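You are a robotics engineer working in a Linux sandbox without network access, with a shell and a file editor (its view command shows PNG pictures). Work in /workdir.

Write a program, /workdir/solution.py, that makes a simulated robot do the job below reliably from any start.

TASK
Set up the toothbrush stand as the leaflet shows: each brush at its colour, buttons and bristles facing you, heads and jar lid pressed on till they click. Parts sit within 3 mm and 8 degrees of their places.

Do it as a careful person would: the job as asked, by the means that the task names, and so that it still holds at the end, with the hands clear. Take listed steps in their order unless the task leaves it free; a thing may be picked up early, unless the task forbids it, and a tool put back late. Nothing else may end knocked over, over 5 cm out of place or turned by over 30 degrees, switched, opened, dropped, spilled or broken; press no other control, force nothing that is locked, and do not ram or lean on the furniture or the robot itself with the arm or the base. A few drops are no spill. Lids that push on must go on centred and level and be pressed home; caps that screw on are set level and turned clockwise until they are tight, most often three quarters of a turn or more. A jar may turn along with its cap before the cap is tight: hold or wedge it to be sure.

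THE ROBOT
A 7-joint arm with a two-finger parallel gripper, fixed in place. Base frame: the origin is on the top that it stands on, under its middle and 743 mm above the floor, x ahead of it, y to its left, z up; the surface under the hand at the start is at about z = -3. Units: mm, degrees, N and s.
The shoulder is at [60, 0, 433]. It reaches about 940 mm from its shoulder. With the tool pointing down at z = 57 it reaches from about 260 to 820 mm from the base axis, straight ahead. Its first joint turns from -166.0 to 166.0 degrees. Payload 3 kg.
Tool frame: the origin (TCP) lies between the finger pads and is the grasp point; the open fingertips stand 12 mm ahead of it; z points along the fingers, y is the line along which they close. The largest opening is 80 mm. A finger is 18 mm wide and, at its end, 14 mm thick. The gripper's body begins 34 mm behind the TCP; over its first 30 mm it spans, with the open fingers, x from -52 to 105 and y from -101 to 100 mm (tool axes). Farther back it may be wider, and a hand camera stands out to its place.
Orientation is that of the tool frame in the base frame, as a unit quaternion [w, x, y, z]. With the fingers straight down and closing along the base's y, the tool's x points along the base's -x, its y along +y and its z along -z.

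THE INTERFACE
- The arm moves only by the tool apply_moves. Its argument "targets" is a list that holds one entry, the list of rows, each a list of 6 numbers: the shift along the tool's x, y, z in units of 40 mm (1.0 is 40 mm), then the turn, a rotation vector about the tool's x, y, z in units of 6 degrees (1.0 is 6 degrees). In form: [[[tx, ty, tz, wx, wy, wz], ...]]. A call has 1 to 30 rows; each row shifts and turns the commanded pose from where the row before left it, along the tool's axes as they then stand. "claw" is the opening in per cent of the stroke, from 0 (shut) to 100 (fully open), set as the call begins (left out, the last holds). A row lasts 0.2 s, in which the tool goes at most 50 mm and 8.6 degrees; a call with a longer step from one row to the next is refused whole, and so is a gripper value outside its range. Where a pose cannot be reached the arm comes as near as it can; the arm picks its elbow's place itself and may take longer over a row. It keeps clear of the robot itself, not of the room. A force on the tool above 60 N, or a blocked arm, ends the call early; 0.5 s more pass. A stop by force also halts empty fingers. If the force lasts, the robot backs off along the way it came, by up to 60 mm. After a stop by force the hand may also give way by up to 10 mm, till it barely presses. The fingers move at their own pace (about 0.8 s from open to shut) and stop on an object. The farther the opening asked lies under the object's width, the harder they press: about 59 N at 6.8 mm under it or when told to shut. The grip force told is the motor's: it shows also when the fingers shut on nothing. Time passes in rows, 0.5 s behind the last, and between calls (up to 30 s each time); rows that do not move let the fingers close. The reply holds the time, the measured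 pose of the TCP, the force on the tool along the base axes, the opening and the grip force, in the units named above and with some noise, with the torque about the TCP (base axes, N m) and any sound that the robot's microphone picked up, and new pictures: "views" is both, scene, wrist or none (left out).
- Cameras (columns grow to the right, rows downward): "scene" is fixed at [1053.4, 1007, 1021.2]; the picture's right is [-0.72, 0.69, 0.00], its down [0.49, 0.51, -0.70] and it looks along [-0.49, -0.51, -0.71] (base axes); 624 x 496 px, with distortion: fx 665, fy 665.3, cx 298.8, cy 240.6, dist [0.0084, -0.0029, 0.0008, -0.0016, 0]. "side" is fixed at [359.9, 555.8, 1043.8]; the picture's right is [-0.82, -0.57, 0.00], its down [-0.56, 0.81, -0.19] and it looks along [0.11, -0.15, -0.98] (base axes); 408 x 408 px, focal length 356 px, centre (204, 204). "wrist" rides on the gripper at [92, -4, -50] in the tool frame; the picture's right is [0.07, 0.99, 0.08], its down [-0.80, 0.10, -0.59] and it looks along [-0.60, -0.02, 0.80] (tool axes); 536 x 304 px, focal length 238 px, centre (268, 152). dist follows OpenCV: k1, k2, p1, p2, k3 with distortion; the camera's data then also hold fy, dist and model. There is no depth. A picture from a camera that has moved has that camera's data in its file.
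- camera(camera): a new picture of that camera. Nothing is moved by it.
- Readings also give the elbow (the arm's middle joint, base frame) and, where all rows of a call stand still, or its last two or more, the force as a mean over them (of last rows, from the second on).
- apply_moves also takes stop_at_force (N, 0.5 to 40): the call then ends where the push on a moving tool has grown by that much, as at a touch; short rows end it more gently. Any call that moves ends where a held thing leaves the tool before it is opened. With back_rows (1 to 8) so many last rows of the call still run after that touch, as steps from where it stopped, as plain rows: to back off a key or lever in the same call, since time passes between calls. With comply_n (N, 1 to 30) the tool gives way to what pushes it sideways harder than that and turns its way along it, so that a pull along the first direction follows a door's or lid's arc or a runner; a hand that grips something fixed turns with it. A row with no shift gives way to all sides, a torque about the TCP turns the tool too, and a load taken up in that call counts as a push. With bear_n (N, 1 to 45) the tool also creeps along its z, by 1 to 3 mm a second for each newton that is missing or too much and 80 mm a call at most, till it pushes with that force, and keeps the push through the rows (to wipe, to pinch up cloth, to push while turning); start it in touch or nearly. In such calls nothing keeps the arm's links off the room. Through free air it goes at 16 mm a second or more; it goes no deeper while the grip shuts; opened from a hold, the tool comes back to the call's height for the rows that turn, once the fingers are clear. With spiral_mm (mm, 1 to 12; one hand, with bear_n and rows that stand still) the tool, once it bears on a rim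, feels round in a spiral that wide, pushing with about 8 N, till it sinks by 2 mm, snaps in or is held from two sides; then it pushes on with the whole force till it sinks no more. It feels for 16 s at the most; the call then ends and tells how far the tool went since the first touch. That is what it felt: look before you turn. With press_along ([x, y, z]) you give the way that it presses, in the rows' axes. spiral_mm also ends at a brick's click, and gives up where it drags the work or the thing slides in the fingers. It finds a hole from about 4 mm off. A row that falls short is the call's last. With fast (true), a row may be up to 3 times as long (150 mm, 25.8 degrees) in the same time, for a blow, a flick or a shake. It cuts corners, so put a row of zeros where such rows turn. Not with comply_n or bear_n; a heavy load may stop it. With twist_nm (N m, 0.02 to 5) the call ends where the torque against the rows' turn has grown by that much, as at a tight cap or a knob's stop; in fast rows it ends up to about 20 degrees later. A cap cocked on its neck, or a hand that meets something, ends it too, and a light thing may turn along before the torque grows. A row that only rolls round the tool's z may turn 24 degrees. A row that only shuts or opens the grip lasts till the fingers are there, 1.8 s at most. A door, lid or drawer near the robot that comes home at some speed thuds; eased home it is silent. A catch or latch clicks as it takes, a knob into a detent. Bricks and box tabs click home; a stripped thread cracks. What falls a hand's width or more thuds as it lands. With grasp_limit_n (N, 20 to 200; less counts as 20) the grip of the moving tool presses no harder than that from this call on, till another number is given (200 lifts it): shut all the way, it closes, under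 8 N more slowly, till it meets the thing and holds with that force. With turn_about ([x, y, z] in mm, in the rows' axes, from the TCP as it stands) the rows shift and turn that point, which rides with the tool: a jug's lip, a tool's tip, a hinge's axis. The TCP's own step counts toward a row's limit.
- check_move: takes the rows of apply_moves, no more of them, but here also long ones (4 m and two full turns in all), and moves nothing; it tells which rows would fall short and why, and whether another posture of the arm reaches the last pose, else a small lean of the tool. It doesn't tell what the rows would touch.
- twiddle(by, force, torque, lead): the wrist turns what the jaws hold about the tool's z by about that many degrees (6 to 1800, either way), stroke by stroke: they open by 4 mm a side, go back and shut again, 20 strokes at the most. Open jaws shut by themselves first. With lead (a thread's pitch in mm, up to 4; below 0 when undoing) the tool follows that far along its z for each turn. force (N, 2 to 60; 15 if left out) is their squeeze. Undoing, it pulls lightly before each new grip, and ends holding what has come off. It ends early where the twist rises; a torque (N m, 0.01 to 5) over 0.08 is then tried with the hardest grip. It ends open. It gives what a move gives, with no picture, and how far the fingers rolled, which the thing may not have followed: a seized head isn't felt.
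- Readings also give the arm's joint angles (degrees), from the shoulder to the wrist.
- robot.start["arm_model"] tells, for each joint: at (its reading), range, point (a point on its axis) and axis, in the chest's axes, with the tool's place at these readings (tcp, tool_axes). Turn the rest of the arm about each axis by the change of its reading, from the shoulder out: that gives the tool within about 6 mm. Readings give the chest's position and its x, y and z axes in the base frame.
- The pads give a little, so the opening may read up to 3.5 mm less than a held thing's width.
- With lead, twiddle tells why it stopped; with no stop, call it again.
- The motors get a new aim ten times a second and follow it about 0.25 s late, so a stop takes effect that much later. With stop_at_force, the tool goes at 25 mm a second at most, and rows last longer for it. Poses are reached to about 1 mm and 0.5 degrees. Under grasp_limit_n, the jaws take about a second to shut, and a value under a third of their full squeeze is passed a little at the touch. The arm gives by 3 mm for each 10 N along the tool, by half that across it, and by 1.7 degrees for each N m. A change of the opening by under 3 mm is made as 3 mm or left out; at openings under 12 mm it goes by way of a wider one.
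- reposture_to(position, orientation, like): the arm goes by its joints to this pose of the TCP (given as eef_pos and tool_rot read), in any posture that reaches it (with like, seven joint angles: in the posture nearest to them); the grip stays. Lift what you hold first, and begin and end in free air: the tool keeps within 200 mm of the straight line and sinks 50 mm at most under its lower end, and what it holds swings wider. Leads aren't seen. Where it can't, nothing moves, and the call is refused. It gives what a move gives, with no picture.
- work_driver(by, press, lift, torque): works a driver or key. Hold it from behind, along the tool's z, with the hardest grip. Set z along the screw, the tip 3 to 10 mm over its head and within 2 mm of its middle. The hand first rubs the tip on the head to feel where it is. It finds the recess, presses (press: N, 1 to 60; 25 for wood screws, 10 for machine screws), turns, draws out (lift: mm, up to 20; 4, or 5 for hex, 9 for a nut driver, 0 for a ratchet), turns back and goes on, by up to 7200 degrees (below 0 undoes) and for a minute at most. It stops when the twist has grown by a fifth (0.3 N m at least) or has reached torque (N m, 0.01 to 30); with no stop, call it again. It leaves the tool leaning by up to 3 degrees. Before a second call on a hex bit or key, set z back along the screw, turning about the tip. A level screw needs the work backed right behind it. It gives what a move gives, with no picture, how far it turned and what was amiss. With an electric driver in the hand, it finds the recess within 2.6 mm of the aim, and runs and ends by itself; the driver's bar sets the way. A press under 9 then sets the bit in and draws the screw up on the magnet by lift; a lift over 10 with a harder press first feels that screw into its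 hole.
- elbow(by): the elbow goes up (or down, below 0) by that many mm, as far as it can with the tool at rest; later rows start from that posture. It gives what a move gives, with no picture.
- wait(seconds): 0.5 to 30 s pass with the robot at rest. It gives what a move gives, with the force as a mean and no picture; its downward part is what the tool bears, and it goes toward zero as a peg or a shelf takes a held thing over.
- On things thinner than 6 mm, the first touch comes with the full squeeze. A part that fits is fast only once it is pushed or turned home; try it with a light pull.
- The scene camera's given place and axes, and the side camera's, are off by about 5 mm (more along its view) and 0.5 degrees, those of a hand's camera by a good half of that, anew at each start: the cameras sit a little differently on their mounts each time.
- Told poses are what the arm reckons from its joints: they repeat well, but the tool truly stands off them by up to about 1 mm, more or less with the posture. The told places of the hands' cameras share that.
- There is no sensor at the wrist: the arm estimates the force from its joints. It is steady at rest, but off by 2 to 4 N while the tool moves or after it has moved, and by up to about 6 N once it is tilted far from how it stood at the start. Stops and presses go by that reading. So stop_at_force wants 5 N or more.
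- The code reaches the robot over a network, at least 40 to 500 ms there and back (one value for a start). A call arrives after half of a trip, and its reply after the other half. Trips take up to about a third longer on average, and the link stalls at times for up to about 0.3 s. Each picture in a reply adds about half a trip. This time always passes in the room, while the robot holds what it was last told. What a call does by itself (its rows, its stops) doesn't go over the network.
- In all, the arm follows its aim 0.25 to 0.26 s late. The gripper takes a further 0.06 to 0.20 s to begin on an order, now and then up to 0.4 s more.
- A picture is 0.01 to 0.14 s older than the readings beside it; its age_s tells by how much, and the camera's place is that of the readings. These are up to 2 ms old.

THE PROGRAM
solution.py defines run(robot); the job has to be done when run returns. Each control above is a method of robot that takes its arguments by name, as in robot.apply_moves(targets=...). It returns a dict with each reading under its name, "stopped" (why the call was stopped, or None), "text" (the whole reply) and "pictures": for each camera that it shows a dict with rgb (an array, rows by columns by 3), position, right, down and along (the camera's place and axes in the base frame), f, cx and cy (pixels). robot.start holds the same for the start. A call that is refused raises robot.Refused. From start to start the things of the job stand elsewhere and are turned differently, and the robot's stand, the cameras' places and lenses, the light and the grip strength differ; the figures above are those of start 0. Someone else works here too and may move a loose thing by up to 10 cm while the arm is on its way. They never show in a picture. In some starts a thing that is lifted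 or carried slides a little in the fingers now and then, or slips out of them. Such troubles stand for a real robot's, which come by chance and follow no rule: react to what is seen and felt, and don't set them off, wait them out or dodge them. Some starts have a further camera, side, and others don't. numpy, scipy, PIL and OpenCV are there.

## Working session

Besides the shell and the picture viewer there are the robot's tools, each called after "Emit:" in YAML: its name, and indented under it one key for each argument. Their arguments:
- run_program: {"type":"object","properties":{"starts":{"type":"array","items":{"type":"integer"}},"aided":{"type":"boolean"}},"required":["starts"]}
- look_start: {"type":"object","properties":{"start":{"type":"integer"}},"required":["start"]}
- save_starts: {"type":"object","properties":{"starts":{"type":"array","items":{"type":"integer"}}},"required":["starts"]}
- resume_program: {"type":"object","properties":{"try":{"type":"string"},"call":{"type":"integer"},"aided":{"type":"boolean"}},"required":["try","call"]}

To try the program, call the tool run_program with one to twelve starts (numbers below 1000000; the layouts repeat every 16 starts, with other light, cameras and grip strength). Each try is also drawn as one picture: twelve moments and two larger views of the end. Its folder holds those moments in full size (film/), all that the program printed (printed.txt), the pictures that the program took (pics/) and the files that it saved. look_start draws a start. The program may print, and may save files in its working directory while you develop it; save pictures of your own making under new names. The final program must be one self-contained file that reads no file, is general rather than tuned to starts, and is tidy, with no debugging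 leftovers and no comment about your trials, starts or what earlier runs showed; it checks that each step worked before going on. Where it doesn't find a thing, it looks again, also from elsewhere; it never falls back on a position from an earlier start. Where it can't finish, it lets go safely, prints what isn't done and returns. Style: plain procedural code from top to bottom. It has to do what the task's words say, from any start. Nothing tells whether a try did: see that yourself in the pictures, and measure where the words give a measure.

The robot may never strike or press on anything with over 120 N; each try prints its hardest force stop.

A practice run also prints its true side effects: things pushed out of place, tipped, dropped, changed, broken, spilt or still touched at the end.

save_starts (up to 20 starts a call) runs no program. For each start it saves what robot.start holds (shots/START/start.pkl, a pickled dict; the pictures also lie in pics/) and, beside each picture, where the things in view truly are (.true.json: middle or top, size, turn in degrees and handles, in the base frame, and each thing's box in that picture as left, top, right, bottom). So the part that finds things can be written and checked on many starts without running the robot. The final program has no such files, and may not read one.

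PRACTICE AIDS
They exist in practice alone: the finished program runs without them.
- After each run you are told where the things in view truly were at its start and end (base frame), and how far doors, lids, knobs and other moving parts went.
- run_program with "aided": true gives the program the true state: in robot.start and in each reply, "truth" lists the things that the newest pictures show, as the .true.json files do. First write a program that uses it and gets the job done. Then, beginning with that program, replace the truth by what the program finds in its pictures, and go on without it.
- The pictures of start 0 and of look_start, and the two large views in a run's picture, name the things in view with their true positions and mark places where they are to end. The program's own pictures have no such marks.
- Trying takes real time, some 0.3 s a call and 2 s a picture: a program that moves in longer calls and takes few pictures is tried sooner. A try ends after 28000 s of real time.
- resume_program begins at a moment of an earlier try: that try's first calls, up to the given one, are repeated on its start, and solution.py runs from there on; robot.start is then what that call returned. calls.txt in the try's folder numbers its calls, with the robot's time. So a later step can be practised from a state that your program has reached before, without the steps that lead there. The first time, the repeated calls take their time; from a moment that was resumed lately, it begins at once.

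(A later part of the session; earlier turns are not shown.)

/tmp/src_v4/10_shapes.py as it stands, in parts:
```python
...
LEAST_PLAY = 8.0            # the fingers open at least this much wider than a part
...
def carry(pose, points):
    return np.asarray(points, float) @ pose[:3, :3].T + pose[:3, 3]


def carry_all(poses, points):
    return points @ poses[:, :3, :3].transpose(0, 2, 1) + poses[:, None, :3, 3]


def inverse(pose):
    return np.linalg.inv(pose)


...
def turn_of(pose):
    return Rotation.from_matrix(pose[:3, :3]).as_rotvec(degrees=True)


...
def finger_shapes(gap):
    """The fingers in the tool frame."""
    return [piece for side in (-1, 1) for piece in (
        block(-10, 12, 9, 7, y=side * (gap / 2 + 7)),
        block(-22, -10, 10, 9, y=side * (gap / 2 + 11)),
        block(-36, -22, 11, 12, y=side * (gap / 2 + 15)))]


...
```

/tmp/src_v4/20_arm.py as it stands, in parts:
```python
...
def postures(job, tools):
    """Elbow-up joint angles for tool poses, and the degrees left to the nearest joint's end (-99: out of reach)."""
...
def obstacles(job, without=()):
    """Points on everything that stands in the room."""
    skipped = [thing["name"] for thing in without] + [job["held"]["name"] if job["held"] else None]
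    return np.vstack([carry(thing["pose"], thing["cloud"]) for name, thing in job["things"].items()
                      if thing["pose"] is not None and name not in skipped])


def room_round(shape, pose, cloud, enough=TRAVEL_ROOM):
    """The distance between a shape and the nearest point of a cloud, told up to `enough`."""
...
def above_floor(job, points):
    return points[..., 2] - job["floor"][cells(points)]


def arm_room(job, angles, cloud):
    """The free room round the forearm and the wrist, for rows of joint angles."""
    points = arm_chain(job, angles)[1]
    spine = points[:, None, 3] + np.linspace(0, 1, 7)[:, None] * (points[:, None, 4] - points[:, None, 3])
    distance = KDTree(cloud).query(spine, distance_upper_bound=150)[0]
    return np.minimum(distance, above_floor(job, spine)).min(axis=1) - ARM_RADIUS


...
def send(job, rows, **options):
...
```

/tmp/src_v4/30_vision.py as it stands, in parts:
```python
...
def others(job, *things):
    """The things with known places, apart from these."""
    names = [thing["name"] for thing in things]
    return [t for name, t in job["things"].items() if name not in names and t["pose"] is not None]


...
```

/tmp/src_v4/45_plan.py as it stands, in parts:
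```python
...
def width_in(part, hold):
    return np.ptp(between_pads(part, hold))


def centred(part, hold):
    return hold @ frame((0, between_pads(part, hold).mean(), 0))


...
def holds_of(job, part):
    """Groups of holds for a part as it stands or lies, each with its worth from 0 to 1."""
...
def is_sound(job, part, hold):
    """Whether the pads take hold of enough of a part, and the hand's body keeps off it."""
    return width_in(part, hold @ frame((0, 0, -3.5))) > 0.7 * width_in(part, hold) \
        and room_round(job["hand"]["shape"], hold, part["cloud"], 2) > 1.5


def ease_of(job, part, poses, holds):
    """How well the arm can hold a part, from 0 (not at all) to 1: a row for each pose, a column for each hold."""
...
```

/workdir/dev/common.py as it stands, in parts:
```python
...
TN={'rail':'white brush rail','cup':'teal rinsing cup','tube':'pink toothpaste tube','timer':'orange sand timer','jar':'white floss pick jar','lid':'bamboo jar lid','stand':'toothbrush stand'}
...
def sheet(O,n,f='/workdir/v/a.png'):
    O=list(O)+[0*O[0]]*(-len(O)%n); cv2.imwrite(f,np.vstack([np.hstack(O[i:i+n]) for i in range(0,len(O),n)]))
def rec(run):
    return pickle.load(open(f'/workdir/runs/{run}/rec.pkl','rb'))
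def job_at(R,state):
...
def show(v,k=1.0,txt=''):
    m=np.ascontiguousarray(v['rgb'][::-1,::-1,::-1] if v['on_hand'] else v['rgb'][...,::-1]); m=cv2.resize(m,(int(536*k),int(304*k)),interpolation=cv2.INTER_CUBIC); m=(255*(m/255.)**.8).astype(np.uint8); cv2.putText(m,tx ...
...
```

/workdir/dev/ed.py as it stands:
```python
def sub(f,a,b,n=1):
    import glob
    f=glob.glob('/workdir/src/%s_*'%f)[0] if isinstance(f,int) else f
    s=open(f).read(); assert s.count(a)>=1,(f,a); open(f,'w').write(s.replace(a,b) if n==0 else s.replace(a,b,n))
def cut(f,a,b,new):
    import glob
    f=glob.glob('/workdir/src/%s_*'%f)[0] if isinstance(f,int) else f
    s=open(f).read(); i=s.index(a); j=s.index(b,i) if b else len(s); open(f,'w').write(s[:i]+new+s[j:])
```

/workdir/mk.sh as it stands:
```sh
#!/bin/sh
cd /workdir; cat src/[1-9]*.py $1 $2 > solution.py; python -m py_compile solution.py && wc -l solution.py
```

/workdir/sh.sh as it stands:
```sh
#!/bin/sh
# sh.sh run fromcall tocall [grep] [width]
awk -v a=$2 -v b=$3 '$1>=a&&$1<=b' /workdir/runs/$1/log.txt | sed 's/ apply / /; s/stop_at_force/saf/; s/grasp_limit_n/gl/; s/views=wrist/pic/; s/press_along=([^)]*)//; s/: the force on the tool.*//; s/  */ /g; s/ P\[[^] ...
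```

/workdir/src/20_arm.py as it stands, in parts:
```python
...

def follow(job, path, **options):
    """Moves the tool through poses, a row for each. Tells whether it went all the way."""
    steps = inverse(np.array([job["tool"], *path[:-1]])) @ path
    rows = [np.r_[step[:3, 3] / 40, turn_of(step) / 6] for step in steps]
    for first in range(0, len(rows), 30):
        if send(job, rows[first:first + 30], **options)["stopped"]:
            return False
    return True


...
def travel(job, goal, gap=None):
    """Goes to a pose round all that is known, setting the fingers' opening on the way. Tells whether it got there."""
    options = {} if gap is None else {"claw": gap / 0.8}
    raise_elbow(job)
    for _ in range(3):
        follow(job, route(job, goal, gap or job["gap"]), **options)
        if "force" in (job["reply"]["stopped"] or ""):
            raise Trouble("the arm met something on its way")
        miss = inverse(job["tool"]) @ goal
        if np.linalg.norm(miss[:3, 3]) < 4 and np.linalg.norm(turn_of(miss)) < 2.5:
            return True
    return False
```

```bash
cd /workdir && ./sh.sh 018_start48 296 335 . 190; echo; ./sh.sh 018_start51 244 266 . 190
```

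```text
 296 . n14  p[ 50.1 330.4 195. ] F[ 1.5 0.4 -0.3] gap80.1 g0 
 297 . n1 pic p[ 49.9 330.5 195. ] F[ 1.4 0.6 -0.3] gap80.1 g0 q[ 47 -2 54 166 74 11 72] =v67
 297 fit timer (v67) P[24.1 339.1 7.9 y-8.6 t0.0] -> P[24.2 339.0 7.9 y-8.6 t0.0] 0.95 TRUE[24 339 7 y-50 t0]
 297 fit lid (v67) P[54.0 433.7 8.4 y0.0 t0.0] -> P[54.1 433.7 8.4 y0.0 t0.0] 0.82 TRUE[54 435 7 y66 t0]
 297 /size_up -> (v67 True) TRUE[24 339 7 y-50 t0]
 297 plan timer P[24.2 339.0 7.9 y-8.6 t0.0] -> (timer T[0.0 0.0 70.8 s150.0 l42.0] P[387.8 293.7 14.1 y-173.5 t0.0] True) TRUE[24 339 7 y-50 t0] 3s
 297 pick_up timer T[0.0 0.0 70.8 s150.0 l42.0] v67 P[24.2 339.0 7.9 y-8.6 t0.0]
 298 . elbow n0 by=100 p[ 49.9 330.5 195. ] F[ 1.5 0.4 -0.2] gap80.1 g0 
 299 . n7 claw=56.66 p[ 24.2 339.9 108.1] F[1.5 1.5 0.4] gap45.1 g0 
 300 . n1 pic p[ 24.1 339.9 108.3] F[1.4 1.5 0.4] gap45.1 g0 q[ 47 26 35 154 123 27 -8] =v68
 300 fit timer (v68) P[24.2 339.0 7.9 y-8.6 t0.0] -> P[23.7 339.2 7.8 y-8.6 t0.1] 0.85 TRUE[24 339 7 y-50 t0]
 300 fit timer (v67 v68) P[23.7 339.2 7.8 y-8.6 t0.1] -> P[24.1 339.1 7.7 y-8.6 t0.4] 0.85 TRUE[24 339 7 y-50 t0]
 301 . n2 p[ 24. 338.7 95.4] F[0.5 1.6 1.4] gap45.1 g0 
 302 . n6 saf=7 p[ 22.9 339.1 78.4] F[0.3 0.9 1.1] gap45.1 g0 
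 303 . n4 claw=0 gl=25 p[ 22.9 339. 78.4] F[0.2 0.8 1.1] gap24.6 g27 
 304 . n5 p[ 23.2 338.7 107.7] F[ 0. 1.7 -0.7] gap24.6 g27 
 304 /pick_up -> None TRUE[24 339 36 y-50 t1]
 304 put_in timer -20.00 P[24.2 338.3 37.0 y-8.6 t0.5]
 305 . elbow n0 by=100 p[ 22.7 339. 108.8] F[0. 1.3 0.6] gap24.6 g27 
 306 . n30 p[240.6 350.9 115.7] F[-0.4 0.1 2. ] gap24.6 g27 
 307 . n10 p[271.4 342.2 117.7] F[-1. -1.4 1.9] gap24.6 g27 
 308 . n9 p[270.7 340.6 118.3] F[-0.6 -1. 1.8] gap24.6 g27 
 309 . n9 p[269.2 339.3 119.3] F[ 0.5 -0.4 1.3] gap24.6 g27 
 309 !! Trouble('the arm fell short of its goal')
 309 back_off 
 310 . n3 p[269.2 339.2 119.2] F[ 0.6 -0.5 1.1] gap24.6 g27 
 311 . n4 p[269.5 339.4 134. ] F[ 0.5 -0.7 0.2] gap24.6 g27 
 311 put_down P[24.1 339.1 7.7 y-8.6 t0.4]
 312 . elbow n0 by=100 p[269.5 339.4 133.8] F[ 0.4 -0.7 0.3] gap24.6 g27 
 313 . n30 p[261.3 349. 132.8] F[-0.7 -1.9 0.7] gap24.6 g28 
 314 . n7 p[267.5 381.1 120.7] F[ 0.4 -1.2 2.3] gap24.6 g27 
 315 . n27 p[ 23.3 338.1 114.1] F[0.1 2. 0.5] gap24.6 g27 
 316 . n1 pic p[ 23. 338.1 113.6] F[0.7 2.9 0.9] gap24.6 g27 q[ 77 19 9 157 122 37 2] =v69
 316 measure_grip v69
 316 fit timer (v69) P[24.0 338.0 42.9 y-8.3 t0.5] -> P[24.4 338.7 42.9 y-8.3 t0.9] 0.79 TRUE[24 338 42 y-50 t1]
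 316 /measure_grip -> None
 316 lower P[24.1 339.1 7.7 y-8.6 t0.4] 11
 317 . n2 p[ 23.2 339.1 113.4] F[0.5 1.6 1.7] gap24.6 g27 
 318 . n8 saf=6 p[ 23.3 339.1 92.4] F[-0.4 1. 2.3] gap24.6 g27 
 319 . n20 saf=6 p[ 23.6 338.8 78.8] F[1.8 1.6 2.2] gap24.6 g27 stopped in row 12
 319 /lower -> 0.39
 320 . n3 claw=56.77 p[ 23.6 338.8 78.7] F[1.5 1.7 1.9] gap45.6 g0 
 321 . n4 p[ 23.4 339.4 108.8] F[1.8 2. 1. ] gap45.6 g0 
 321 /put_down -> None
 322 . n10 p[ 23.6 338.7 236. ] F[ 0.3 2.7 -1.4] gap45.6 g0 
 322 /back_off -> None
 322 take_stock [387.75 293.66 14.14]
 323 . n28  p[463.5 280.9 241.1] F[-0.6 1.3 0.1] gap79.5 g0 
 324 . n1 pic p[463.5 281.1 240.8] F[-0.6 1.5 0.8] gap79.5 g0 q[ 48 14 -13 129 3 50 -108] =v70
 325 . n12  p[372.4 299.2 252.1] F[ 0.5 -0.9 1. ] gap79.5 g0 
 326 . n1 pic p[372.6 299.3 252.1] F[ 0.4 -1. 0.7] gap79.5 g0 q[ 58 4 -14 141 -1 47 -7] =v71
 327 . n29  p[351.1 361.5 241.5] F[ 0.1 -0.7 1.3] gap79.5 g0 
 328 . n1 pic p[351.2 361.3 241.5] F[ 0.1 -0.8 1.3] gap79.5 g0 q[ 58 5 -6 147 -28 25 -193] =v72
 328 again cup (v70 v71 v72) -> (0.95 P[499.9 349.6 15.5 y6.5 t0.1]) TRUE[502 349 14 y-164 t0]
 328 again tube (v70 v71 v72) -> (0.95 P[437.8 319.6 15.7 y-153.4 t0.1]) TRUE[439 319 14 y-154 t0]
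 328 again red handle (v70 v71 v72) -> (0.86 P[527.8 283.8 14.8 y-153.2 t0.2]) TRUE[529 283 14 y-154 t0]
 328 again yellow handle (v70 v71 v72) -> (0.81 P[475.8 258.3 15.1 y-154.5 t0.2]) TRUE[477 258 14 y-155 t0]
 328 again green handle (v70 v71 v72) -> (0.82 P[421.5 232.2 15.1 y-154.0 t0.5]) TRUE[423 231 14 y-154 t0]
 328 again blue handle (v70 v71 v72) -> (0.87 P[368.7 205.4 15.1 y-156.2 t0.4]) TRUE[370 204 14 y-157 t0]
 328 again jar (v70 v71 v72) -> (0.86 P[331.3 266.9 15.6 y176.5 t0.5]) TRUE[332 266 14 y-70 t0]
 328 again red head (v70 v71 v72) -> (0.81 P[528.1 282.9 138.3 y-153.6 t0.5]) TRUE[528 285 138 y-153 t0]
 328 again yellow head (v70 v71 v72) -> (0.91 P[475.5 258.3 138.3 y-151.9 t0.4]) TRUE[476 260 138 y-154 t0]
 328 again green head (v70 v71 v72) -> (0.92 P[422.6 231.8 138.4 y-152.6 t0.2]) TRUE[422 233 138 y-153 t0]
 328 again blue head (v70 v71 v72) -> (0.84 P[369.0 204.3 138.5 y-154.0 t0.2]) TRUE[369 206 138 y-155 t0]
 328 /take_stock -> None 2s
 328 next_part -> timer
 328 size_up timer P[24.6 338.9 8.1 y-8.6 t0.4]
 329 . n14  p[ 10.3 318.3 194.8] F[2.1 1. 0.8] gap79.5 g0 
 330 . n1 pic p[ 10.2 318.1 194.5] F[1.3 0.2 1.2] gap79.5 g0 q[ 68 -3 24 168 -70 11 -86] =v73
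 330 fit timer (v73) P[24.6 338.9 8.1 y-8.6 t0.4] -> P[24.9 338.6 8.1 y-8.6 t0.3] 0.92 TRUE[24 339 7 y-50 t0]
 330 fit lid (v73) P[54.0 433.7 8.4 y0.0 t0.0] -> P[54.0 433.9 8.4 y0.0 t0.0] 0.93 TRUE[54 435 7 y66 t0]
 330 /size_up -> (v73 True) TRUE[24 339 7 y-50 t0]
 330 plan timer P[24.9 338.6 8.1 y-8.6 t0.3] -> (timer T[-0.0 0.0 70.8 s-150.0 l42.0] P[387.6 293.9 14.1 y126.5 t0.0] True) TRUE[24 339 7 y-50 t0] 3s
 330 pick_up timer T[-0.0 0.0 70.8 s-150.0 l42.0] v73 P[24.9 338.6 8.1 y-8.6 t0.3]
 331 . n30 claw=56.66 p[ 23. 335.8 127.3] F[ 1.2 -0.6 0. ] gap45.6 g0 
 332 . n5 claw=56.66 p[ 24.5 338.3 108.7] F[1.1 2.3 3. ] gap45.6 g0 
 333 . n1 pic p[ 24.4 338.3 108.5] F[0.9 1.9 2.8] gap45.6 g0 q[ 47 29 32 148 35 35 24] =v74
 333 fit timer (v74) P[24.9 338.6 8.1 y-8.6 t0.3] -> P[24.4 338.6 8.1 y-8.6 t0.4] 0.90 TRUE[24 339 7 y-50 t0]
 333 fit timer (v73 v74) P[24.4 338.6 8.1 y-8.6 t0.4] -> P[24.6 338.7 7.9 y-8.6 t0.5] 0.88 TRUE[24 339 7 y-50 t0]
 334 . n2 p[ 25. 338.2 95.8] F[0.6 1.6 1.3] gap45.6 g0 
 335 . n6 saf=7 p[ 23.7 339.4 78.8] F[ 0.6 1.1 -0.5] gap45.6 g0 

 244 . n2 saf=6 p[597.8 136. 113.9] F[-0.3 -0.7 0. ] gap36.5 g4 
 245 . n2 saf=6 p[597.8 135.9 113.9] F[-0.3 -0.7 0. ] gap36.5 g4 
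 246 . n11 saf=6 p[597.9 136.6 102. ] F[-1. -1.4 0.6] gap36.5 g4 stopped in row 11
 246 /lower -> 0.99
 247 . n3 claw=77.24 p[597.9 136.5 102. ] F[-1. -1.4 0.3] gap61.5 g0 
 248 . n5 p[597.7 136.7 143.6] F[ 0.4 -2.2 -0.3] gap61.5 g0 
 248 /put_in -> None TRUE[598 137 10 y-43 t0]
 248 check_fit tube P[597.8 136.2 8.4 y137.0 t0.0]
 248 size_up tube P[597.8 136.2 8.4 y137.0 t0.0]
 249 . n30  p[598.6 111. 238.4] F[ 1. 1. -1.1] gap79.6 g0 
 250 . n19  p[597.9 104.8 220.1] F[-0.4 0.3 1.7] gap79.6 g0 
 251 . n1 pic p[597.9 104.9 220.2] F[-0.4 0.3 1.8] gap79.6 g0 q[ 45 22 -33 131 44 29 99] =v54
 251 fit tube (v54) P[597.8 136.2 8.4 y137.0 t0.0] -> P[597.5 136.4 8.4 y137.2 t0.1] 0.80 TRUE[598 137 10 y-43 t0]
 251 /size_up -> (v54 True) TRUE[598 137 10 y-43 t0]
 251 /check_fit -> None TRUE[598 137 10 y-43 t0]
 251 next_part -> cup
 251 size_up cup P[219.4 353.4 2.5 y-0.1 t0.0]
 252 . elbow n0 by=100 p[598.2 104.6 220.4] F[ 1.5 -2.3 1.3] gap79.6 g0 
 253 . n30  p[349.1 248.3 204.6] F[ 0.7 -2.8 -0.9] gap79.6 g0 
 254 . n15  p[220.2 322.4 197.7] F[0.4 0.4 1.5] gap79.6 g0 
 255 . n1 pic p[220.2 322.5 197.6] F[0.5 0.3 1.4] gap79.6 g0 q[ 52 2 2 167 -40 -1 -142] =v55
 255 fit cup (v55) P[219.4 353.4 2.5 y-0.1 t0.0] -> P[219.2 352.7 2.5 y-0.1 t0.0] 0.06 TRUE[217 323 2 y-45 t0]
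 255 again cup (v55) -> (0.05 P[219.2 352.7 2.5 y-0.1 t0.0]) TRUE[217 323 2 y-45 t0]
 255 !! Trouble('the cup is not where it was')
 255 back_off 
 256 . n3 p[220.2 322.5 197.7] F[0.5 0.3 1.4] gap79.6 g0 
 257 . n4 p[219.8 322.5 232.1] F[ 0.5 -0.3 -0.7] gap79.6 g0 
 257 /back_off -> None
 257 take_stock [219.44 353.44 37.83]
 258 . n9  p[295.9 338.5 273.7] F[-1.7 -0.9 -0.4] gap79.6 g0 
 259 . n1 pic p[295.9 338.1 273.8] F[-0.3 0. 0.4] gap79.6 g0 q[ 61 -5 -7 150 7 40 -138] =v56
 260 . n15  p[196.9 357. 284.1] F[ 0.8 -0.2 0. ] gap79.6 g0 
 261 . n1 pic p[196.7 357. 284.2] F[ 0.4 -0.1 0.3] gap79.6 g0 q[ 57 -9 13 151 1 48 -7] =v57
 262 . n29  p[161.8 404.8 273.5] F[ 1.4 -2.8 0.2] gap79.6 g0 
 263 . n1 pic p[161.8 404.7 273.5] F[ 1.5 -2.7 0.3] gap79.6 g0 q[ 71 -6 7 153 -25 33 -194] =v58
 263 again cup (v56 v57 v58) -> (0.09 P[216.6 354.6 2.0 y-0.1 t1.7]) TRUE[217 323 2 y-45 t0]
 263 again jar (v56 v57 v58) -> (0.95 P[293.6 386.1 2.6 y-0.0 t0.1]) TRUE[294 387 2 y112 t0]
 263 again timer (v56 v57 v58) -> (0.91 P[245.1 437.4 2.3 y-10.8 t0.5]) TRUE[245 438 2 y-84 t0]
 263 again lid (v56 v57 v58) -> (0.90 P[278.1 470.1 2.8 y-0.0 t0.3]) TRUE[278 471 2 y117 t0]
 263 search cup 3 views (280) -> (0.93 P[216.9 322.9 2.5 y-0.1 t0.0]) TRUE[217 323 2 y-45 t0]
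 263 search cup 3 views (280 True) -> (0.93 P[216.4 322.6 2.5 y-169.0 t0.5]) TRUE[217 323 2 y-45 t0]
 263 /take_stock -> None 2s
 263 next_part -> cup
 263 size_up cup P[216.9 322.9 2.5 y-0.1 t0.0]
 264 . n30  p[214.1 341. 224.1] F[-0.2 -0.6 -0.1] gap79.6 g0 
 265 . n17  p[243.5 306. 196.9] F[-1.4 -0.8 1. ] gap79.6 g0 
 266 . n1 pic p[243.4 306. 196.9] F[-1.4 -0.9 0.8] gap79.6 g0 q[ 45 0 20 164 49 12 83] =v59
 266 fit cup (v59) P[216.9 322.9 2.5 y-0.1 t0.0] -> P[217.0 323.1 2.5 y-0.1 t0.0] 0.94 TRUE[217 323 2 y-45 t0]
 266 fit jar (v59) P[293.6 386.1 2.6 y-0.0 t0.1] -> P[293.6 386.2 2.6 y-0.0 t0.1] 0.99 TRUE[294 387 2 y112 t0]
 266 /size_up -> (v59 True) TRUE[217 323 2 y-45 t0]
 266 plan cup P[217.0 323.1 2.5 y-0.1 t0.0] -> (cup T[-0.0 -0.0 56.9 s150.0 l10.0] P[646.5 90.8 8.4 y-143.0 t0.0] True) TRUE[217 323 2 y-45 t0]
 266 pick_up cup T[-0.0 -0.0 56.9 s150.0 l10.0] v59 P[217.0 323.1 2.5 y-0.1 t0.0]
```

```bash
cd /workdir && cat > /tmp/b.py <<'E'
exec(open('/workdir/dev/common.py').read())
O=[]
for run,name,call in (('017_start35','yellow handle',118),('017_start38','timer',345),('015_start11','blue head',None)):
    R=rec(run); st=[s for s in R['states'] if s[0]=='plan' and s[1]==name and (call is None or s[2]==call)][-1]; job=job_at(R,st[3]); p=job['things'][name]
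    v=[x for x in R['views'] if x[3]<=st[2]][-1]; T=v[2]; O.append(show(v[0],1.3)); 
    loc=inverse(job['things']['stand']['pose'])@p['pose']
    print(run,name,'local',loc[:3,3],loc[:3,2],'world',p['pose'][:3,3],T[TN[name]])
    rest={n:t for n,t in job['things'].items() if n in ('robot','stand','leaflet','rail',name) or 'collar' in n}
    j2=dict(job,things=rest)
    for worth,holds in holds_of(j2,p):
        hs=[centred(p,h) for h in holds if is_sound(j2,p,h)]
        if not hs: continue
        e=ease_of(j2,p,[p['pose']],np.array(hs))[0]
        tools=p['pose']@np.array(hs); c=obstacles(j2,[p])
        f=np.array([room_round(finger_shapes(width_in(p,h)+8),t,c) for h,t in zip(hs,tools)]); f4=np.array([room_round(finger_shapes(width_in(p,h)+4),t,c) for h,t in zip(hs,tools)]); sp=postures(j2,tools)[1]
        print('  w%.2f n%d ease%.2f fmax%.1f f4max%.1f spare%.0f'%(worth,len(hs),e.max(),f.max(),f4.max(),sp.max()),hs[0][:3,3])
sheet(O,2)
E
python /tmp/b.py
```

```text
017_start35 yellow handle local [-154.06  -31.75   15.13] [ 0.01  1.   -0.05] world [692.82  46.55   7.31] {'name': 'yellow toothbrush handle', 'centre': [646.0, -2.0, 4.0], 'size': [26.0, 26.0, 136.0], 'yaw': -44.0, 'tilt': 91, 'foot_top_z': [-13.0, 21.0]}
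  w1.00 n100 ease0.00 fmax-2.2 f4max-2.2 spare46 [-0.59  2.31 66.9 ]
  w0.90 n120 ease0.00 fmax2.6 f4max2.6 spare47 [-1.4   5.48 63.07]
  w0.81 n105 ease0.00 fmax-2.8 f4max-2.8 spare46 [-0.72  2.81 85.62]
  w0.73 n116 ease0.00 fmax2.2 f4max2.2 spare47 [-1.91  7.49 84.33]
  w0.66 n95 ease0.00 fmax-1.5 f4max-1.5 spare45 [-0.59  2.31 49.23]
  w0.59 n115 ease0.00 fmax3.4 f4max3.4 spare46 [-1.4   5.48 45.4 ]
  w0.53 n110 ease0.00 fmax1.0 f4max1.0 spare47 [ -0.74   2.88 101.72]
  w0.48 n120 ease0.00 fmax6.0 f4max6.0 spare48 [ -1.91   7.49 100.04]
  w0.43 n100 ease0.00 fmax-0.6 f4max-0.6 spare44 [-0.53  2.05 29.3 ]
  w0.39 n105 ease0.00 fmax4.3 f4max4.3 spare44 [-1.41  5.48 25.76]
  w0.35 n95 ease0.00 fmax0.3 f4max0.3 spare42 [-0.53  2.05  9.66]
  w0.31 n100 ease0.00 fmax5.3 f4max5.3 spare43 [-1.41  5.48  6.12]
017_start38 timer local [54.38 -3.59 29.12] [-1.   -0.01  0.02] world [388.51 334.88  24.55] {'name': 'orange sand timer', 'centre': [424.0, 339.0, 25.0], 'size': [26.0, 26.0, 71.0], 'yaw': 95.0, 'tilt': 90, 'foot_top_z': [12.0, 39.0]}
  w1.00 n141 ease0.00 fmax-4.5 f4max-5.1 spare53 [-2.38  0.04 59.31]
  w0.90 n151 ease0.00 fmax-3.5 f4max-3.9 spare53 [-5.66  0.09 55.48]
  w0.81 n146 ease0.00 fmax-4.1 f4max-4.4 spare53 [-2.38  0.04 44.03]
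  w0.73 n156 ease0.00 fmax-2.2 f4max-2.0 spare53 [-5.66  0.09 40.2 ]
  w0.30 n9 ease0.18 fmax1.9 f4max1.9 spare20 [-3.89  6.99 35.05]
  w0.30 n9 ease0.40 fmax4.3 f4max4.3 spare20 [-5.11  9.17 35.05]
  w0.20 n9 ease0.44 fmax4.7 f4max4.8 spare19 [ 1.35  9.91 35.05]
  w0.20 n9 ease0.70 fmax6.4 f4max6.4 spare20 [ 0.14 12.09 35.05]
  w0.20 n9 ease0.00 fmax4.9 f4max4.9 spare20 [-9.13  4.07 35.05]
  w0.20 n9 ease0.27 fmax6.2 f4max6.3 spare20 [-10.35   6.26  35.05]
015_start11 blue head local [46.15 54.07 28.4 ] [-0.83 -0.55 -0.05] world [415.1  156.85  24.07] {'name': 'blue toothbrush head', 'centre': [422.0, 187.0, 64.0], 'size': [12.0, 16.0, 71.0], 'yaw': 144.0, 'tilt': 0, 'foot_top_z': [28.0, 99.0]}
  w1.00 n150 ease0.00 fmax-5.2 f4max-4.7 spare55 [-2.76 -6.38 51.59]
  w0.90 n150 ease0.00 fmax-4.1 f4max-4.0 spare56 [-3.79 -7.34 50.18]
  w0.81 n140 ease0.00 fmax-3.4 f4max-4.3 spare56 [-4.83 -8.31 48.76]
  w0.73 n150 ease0.00 fmax-3.6 f4max-4.3 spare55 [-2.76 -6.38 57.39]
  w0.66 n150 ease0.00 fmax-2.7 f4max-3.7 spare55 [-3.79 -7.34 55.97]
  w0.59 n142 ease0.00 fmax-1.8 f4max-2.9 spare55 [-4.83 -8.31 54.56]
  w0.53 n150 ease0.00 fmax-4.7 f4max-4.2 spare55 [-2.76 -6.38 43.86]
  w0.48 n134 ease0.00 fmax-4.1 f4max-4.6 spare54 [-4.4  -4.1   7.51]
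  w0.43 n136 ease0.00 fmax-5.2 f4max-4.7 spare55 [-4.66 -4.34 17.78]
  w0.30 n9 ease0.00 fmax-6.0 f4max-6.0 spare36 [-7.65  2.34 35.16]
  w0.30 n9 ease0.00 fmax-5.4 f4max-5.6 spare37 [-10.04   3.08  35.16]
  w0.20 n9 ease0.00 fmax-5.8 f4max-5.7 spare39 [-5.89  8.08 35.16]
  w0.20 n9 ease0.00 fmax-4.5 f4max-4.5 spare40 [-8.28  8.81 35.16]
  w0.20 n9 ease0.00 fmax-5.2 f4max-5.0 spare34 [-9.41 -3.39 35.16]
  w0.20 n9 ease0.00 fmax-5.1 f4max-5.1 spare35 [-11.8   -2.66  35.16]
```

View /workdir/v/a.png

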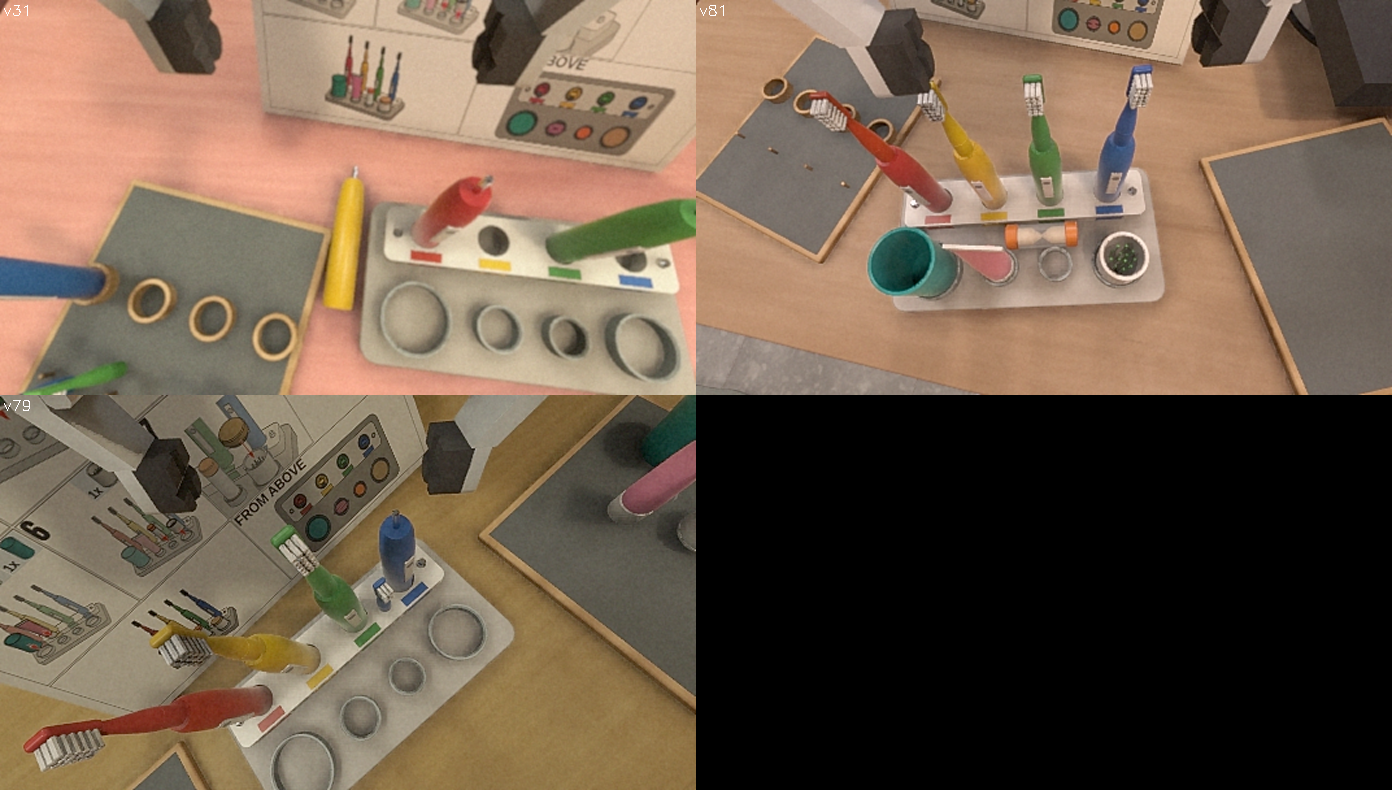

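```bash
cd /workdir && cat > /tmp/b.py <<'E'
exec(open('/workdir/dev/common.py').read())
def parts_of_ease(job,part,pose,holds):
    tools=pose@holds; widths=np.minimum([width_in(part, hold) + LEAST_PLAY for hold in holds], 80)
    corners = np.array(list(product((-9, 9), (-14, -1, 1, 14), (12,))))
    corners = corners + np.sign(corners) * (0, 0.5, 0) * widths[:, None, None]
    fingers, body = (above_floor(job, carry_all(tools, points)).min(axis=1) for points in (corners, job["hand"]["cloud"][::3]))
    c=obstacles(job,[part]); a,s=postures(job,tools); ar=arm_room(job,a,c)
    f=np.array([room_round(finger_shapes(w),t,c) for w,t in zip(widths,tools)]); b=np.array([room_round(job['hand']['shape'],t,c) for t in tools])
    who=[min(others(job,part),key=lambda o:room_round(job['hand']['shape'],t,carry(o['pose'],o['cloud'])))['name'] if ff>0 else '' for t,ff in zip(tools,f)]
    M=np.column_stack([fingers,body,s,ar+10,f,b]); o=np.argsort(-M.min(1))[:3]
    for i in o: print('     floor f,b; spare; arm; f; b',M[i].round(1),tools[i,2,:3].round(2),who[i])
for run,name,call,keep in (('017_start35','yellow handle',118,()),('017_start38','timer',345,('handle','head'))):
    R=rec(run); st=[s for s in R['states'] if s[0]=='plan' and s[1]==name and (call is None or s[2]==call)][-1]; job=job_at(R,st[3]); p=job['things'][name]
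    rest={n:t for n,t in job['things'].items() if n in ('robot','stand','leaflet','rail',name) or 'collar' in n or t['kind'] in keep}
    j2=dict(job,things=rest); print(run,inverse(job['things']['stand']['pose'])@job['things']['leaflet']['pose'])
    for worth,holds in holds_of(j2,p):
        hs=[centred(p,h) for h in holds if is_sound(j2,p,h)]
        if not hs: continue
        print(worth); parts_of_ease(j2,p,p['pose'],np.array(hs))
E
python /tmp/b.py
```

```text
017_start35 [[  1.     0.05   0.03 -44.71]
 [ -0.06   0.86   0.5  143.49]
 [ -0.    -0.51   0.86  -0.43]
 [  0.     0.     0.     1.  ]]
1.0
     floor f,b; spare; arm; f; b [-3.5 14.8 33.2 27.3 -6.1  2.7] [-0.3  -0.   -0.95] 
     floor f,b; spare; arm; f; b [-4.9 30.  39.9 48.9 -6.1 10.8] [-0.18 -0.   -0.98] 
     floor f,b; spare; arm; f; b [-3.5 38.8  6.8 27.7 -6.1 11.6] [ 0.3   0.   -0.95] 
0.9
     floor f,b; spare; arm; f; b [-4.1 11.7 18.3 -0.1 -4.8 23.1] [ 0.52 -0.26 -0.81] 
     floor f,b; spare; arm; f; b [-5.4 -0.3 39.5 29.9 -4.3 -4.6] [-0.41  0.26 -0.87] 
     floor f,b; spare; arm; f; b [-5.4 16.  16.1 30.3 -4.3 24.9] [ 0.41 -0.26 -0.87] 
0.81
     floor f,b; spare; arm; f; b [ -5.9  12.   44.3 156.5  -5.8   4.8] [-0.05  0.26 -0.96] 
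     floor f,b; spare; arm; f; b [ -5.9  14.3   6.9 156.6  -5.8  22.8] [ 0.05 -0.26 -0.96] 
     floor f,b; spare; arm; f; b [ -6.2  12.6   4.1 161.   -5.8  20.2] [-0.08 -0.26 -0.96] 
0.7290000000000001
     floor f,b; spare; arm; f; b [ -1.1  19.1   7.  161.5  -3.4  25. ] [ 0.05 -0.26 -0.96] 
     floor f,b; spare; arm; f; b [ -1.1  16.8  45.  161.4  -3.4   7.4] [-0.05  0.26 -0.96] 
     floor f,b; spare; arm; f; b [ -1.4  17.4   4.1 165.8  -3.7  25. ] [-0.08 -0.26 -0.96] 
0.6561
     floor f,b; spare; arm; f; b [ -6.3  39.1   0.2 144.8  -5.9  11.5] [ 0.05  0.   -1.  ] 
     floor f,b; spare; arm; f; b [ -6.3  39.1  44.8 144.7  -5.9  11.5] [-0.05 -0.   -1.  ] 
     floor f,b; spare; arm; f; b [ -6.2  15.3  40.8 150.5  -5.7  -6.4] [ 0.33 -0.26 -0.91] 
0.5904900000000001
     floor f,b; spare; arm; f; b [ -4.5  30.9  37.5 164.   -5.8  14.2] [ 0.46 -0.   -0.89] 
     floor f,b; spare; arm; f; b [ -4.5   0.8   6.8 164.   -5.8   5.4] [-0.46  0.   -0.89] 
     floor f,b; spare; arm; f; b [ -3.6  32.6  40.8 165.4  -5.8  18.9] [ 0.34 -0.   -0.94] 
0.531441
     floor f,b; spare; arm; f; b [ 0.9 46.3  2.1 43.  -3.3 16.2] [ 0.05  0.   -1.  ] 
     floor f,b; spare; arm; f; b [-1.  37.4  7.8  0.8 -3.6 20.2] [ 0.3   0.   -0.95] 
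     floor f,b; spare; arm; f; b [ 0.6 30.5 -1.4 63.9 -3.6 10.8] [-0.08  0.   -1.  ] 
0.4782969000000001
     floor f,b; spare; arm; f; b [ -2.   23.6  45.  165.1  -2.7   6.5] [ 0.08  0.26 -0.96] 
     floor f,b; spare; arm; f; b [ -2.   25.2   4.6 165.1  -2.7  25. ] [-0.08 -0.26 -0.96] 
     floor f,b; spare; arm; f; b [ 3.8 42.1  7.9  2.1 -2.7 25. ] [ 0.3   0.   -0.95] 
0.4304672100000001
     floor f,b; spare; arm; f; b [ -5.3  40.1  43.7 145.5  -5.7  15.7] [-0.05 -0.   -1.  ] 
     floor f,b; spare; arm; f; b [ -5.3  40.1  -1.5 145.7  -5.7  15.7] [ 0.05  0.   -1.  ] 
     floor f,b; spare; arm; f; b [ -5.6  39.2  42.8 153.6  -5.7  20.7] [ 0.08 -0.   -1.  ] 
0.3874204890000001
     floor f,b; spare; arm; f; b [ -2.7  17.2   5.7 166.4  -5.6  19.9] [-0.34  0.   -0.94] 
     floor f,b; spare; arm; f; b [ -2.7  35.4  39.1 166.4  -5.6  19.9] [ 0.34 -0.   -0.94] 
     floor f,b; spare; arm; f; b [ -3.6  23.1  35.4 165.   -5.6  15.1] [ 0.46 -0.   -0.89] 
0.3486784401000001
     floor f,b; spare; arm; f; b [ -5.4  32.7  42.3 136.5  -5.5  16.3] [-0.18 -0.   -0.98] 
     floor f,b; spare; arm; f; b [ -4.4  31.8  42.4 146.4  -5.5  21.7] [-0.05 -0.   -1.  ] 
     floor f,b; spare; arm; f; b [ -5.4  37.7  -4.1 136.6  -5.5  17. ] [ 0.18  0.   -0.98] 
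0.31381059609000006
     floor f,b; spare; arm; f; b [ -0.8  30.6  40.1 165.2  -5.4  24.9] [ 0.21 -0.   -0.98] 
     floor f,b; spare; arm; f; b [ -0.8  30.6   4.4 165.2  -5.4  24.9] [-0.21  0.   -0.98] 
     floor f,b; spare; arm; f; b [  0.3  34.1  42.1 159.6  -5.4  25. ] [ 0.08 -0.   -1.  ] 
017_start38 [[  0.95   0.27   0.16  28.98]
 [ -0.32   0.82   0.48 268.11]
 [  0.    -0.51   0.86   0.23]
 [  0.     0.     0.     1.  ]]
1.0
     floor f,b; spare; arm; f; b [  6.   12.3  33.1   1.   -6.8 -11.7] [-0.13 -0.5  -0.86] 
     floor f,b; spare; arm; f; b [  6.    9.6  48.9   0.9  -6.8 -11.7] [ 0.13  0.5  -0.86] 
     floor f,b; spare; arm; f; b [  7.   11.9  35.9   4.3  -6.8 -13.6] [-0.02 -0.5  -0.87] 
0.9
     floor f,b; spare; arm; f; b [ 10.3  16.5  33.    4.8  -6.7 -10.9] [-0.13 -0.5  -0.86] 
     floor f,b; spare; arm; f; b [ 10.3  13.9  49.5   4.7  -6.7 -10.9] [ 0.13  0.5  -0.86] 
     floor f,b; spare; arm; f; b [ 11.3  16.2  35.9   8.6  -6.7 -12.8] [-0.02 -0.5  -0.87] 
0.81
     floor f,b; spare; arm; f; b [ 6.4 11.9 48.7  9.2 -6.1 -9.4] [-0.1   0.5  -0.86] 
     floor f,b; spare; arm; f; b [ 6.4 10.1 37.8  9.2 -6.1 -9.4] [ 0.1  -0.5  -0.86] 
     floor f,b; spare; arm; f; b [  5.5   7.6  39.9  14.9  -6.1 -17. ] [ 0.21 -0.5  -0.84] 
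0.7290000000000001
     floor f,b; spare; arm; f; b [10.7 16.2 49.2 13.5 -3.2 -8.6] [-0.1   0.5  -0.86] 
     floor f,b; spare; arm; f; b [10.7 14.4 37.8 13.5 -3.2 -8.6] [ 0.1  -0.5  -0.86] 
     floor f,b; spare; arm; f; b [  9.7  11.8  39.9  19.2  -3.6 -16.2] [ 0.21 -0.5  -0.84] 
0.3
     floor f,b; spare; arm; f; b [20.8 12.4  8.1 10.   1.4  9.2] [-0.5   0.02 -0.87] green handle
     floor f,b; spare; arm; f; b [ 19.6 -17.8  10.   52.9   0.5  11.9] [-0.71  0.02 -0.71] stand
     floor f,b; spare; arm; f; b [ 19.6  28.   19.6  32.6  -5.7 -26.8] [ 0.71  0.02 -0.71] 
0.3
     floor f,b; spare; arm; f; b [23.  14.6  8.1 12.1  1.4 10.6] [-0.5   0.02 -0.87] green handle
     floor f,b; spare; arm; f; b [ 21.4 -16.   10.   55.    0.5  13.8] [-0.71  0.02 -0.71] stand
     floor f,b; spare; arm; f; b [ 25.   46.   -5.5 -25.7   1.6  -5.7] [-0.26  0.02 -0.97] green handle
0.19999999999999998
     floor f,b; spare; arm; f; b [17.8  9.4  8.1 13.  -4.6 14.4] [-0.5   0.02 -0.87] 
     floor f,b; spare; arm; f; b [ 15.4 -22.   10.   53.4  -5.5  11.6] [-0.71  0.02 -0.71] 
     floor f,b; spare; arm; f; b [ 24.2  14.6   9.6 -23.6  -6.9 -25.1] [ 0.87  0.02 -0.5 ] 
0.19999999999999998
     floor f,b; spare; arm; f; b [20.  11.6  8.2 15.1 -3.9 15.7] [-0.5   0.02 -0.87] 
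     floor f,b; spare; arm; f; b [ 17.1 -20.3  10.   55.6  -5.5  13.4] [-0.71  0.02 -0.71] 
     floor f,b; spare; arm; f; b [ 25.4  15.8   9.9 -22.3  -6.7 -23.7] [ 0.87  0.02 -0.5 ] 
0.19999999999999998
     floor f,b; spare; arm; f; b [23.8 15.4  8.1  7.3  0.1  4.1] [-0.5   0.02 -0.87] green handle
     floor f,b; spare; arm; f; b [ 23.8 -13.6  10.   52.6   3.7   7.7] [-0.71  0.02 -0.71] stand
     floor f,b; spare; arm; f; b [ 15.4  23.7  19.8  35.3  -6.5 -26.1] [ 0.71  0.02 -0.71] 
0.19999999999999998
     floor f,b; spare; arm; f; b [26.  17.6  8.1  9.5  2.6  5.6] [-0.5   0.02 -0.87] green handle
     floor f,b; spare; arm; f; b [ 25.6 -11.8  10.   54.8   6.2   9.7] [-0.71  0.02 -0.71] stand
     floor f,b; spare; arm; f; b [ 17.1  25.5  19.9  37.   -6.6 -25.7] [ 0.71  0.02 -0.71] 
```

```bash
cd /workdir && cat > /tmp/e.py <<'E'
exec(open('/workdir/dev/ed.py').read())
sub(20,'''def follow(job, path, **options):''','''def is_at(job, pose):
    miss = inverse(job["tool"]) @ pose
    return np.linalg.norm(miss[:3, 3]) < 4 and np.linalg.norm(turn_of(miss)) < 2.5


def follow(job, path, **options):''')
sub(20,'''        if send(job, rows[first:first + 30], **options)["stopped"]:
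''','''        if first and not is_at(job, path[first - 1]) or send(job, rows[first:first + 30], **options)["stopped"]:
''')
sub(20,'''        miss = inverse(job["tool"]) @ goal
        if np.linalg.norm(miss[:3, 3]) < 4 and np.linalg.norm(turn_of(miss)) < 2.5:
            return True''','''        if is_at(job, goal):
            return True''')
E
python /tmp/e.py && ./mk.sh dev/hook.py
```

```text
1962 solution.py
```

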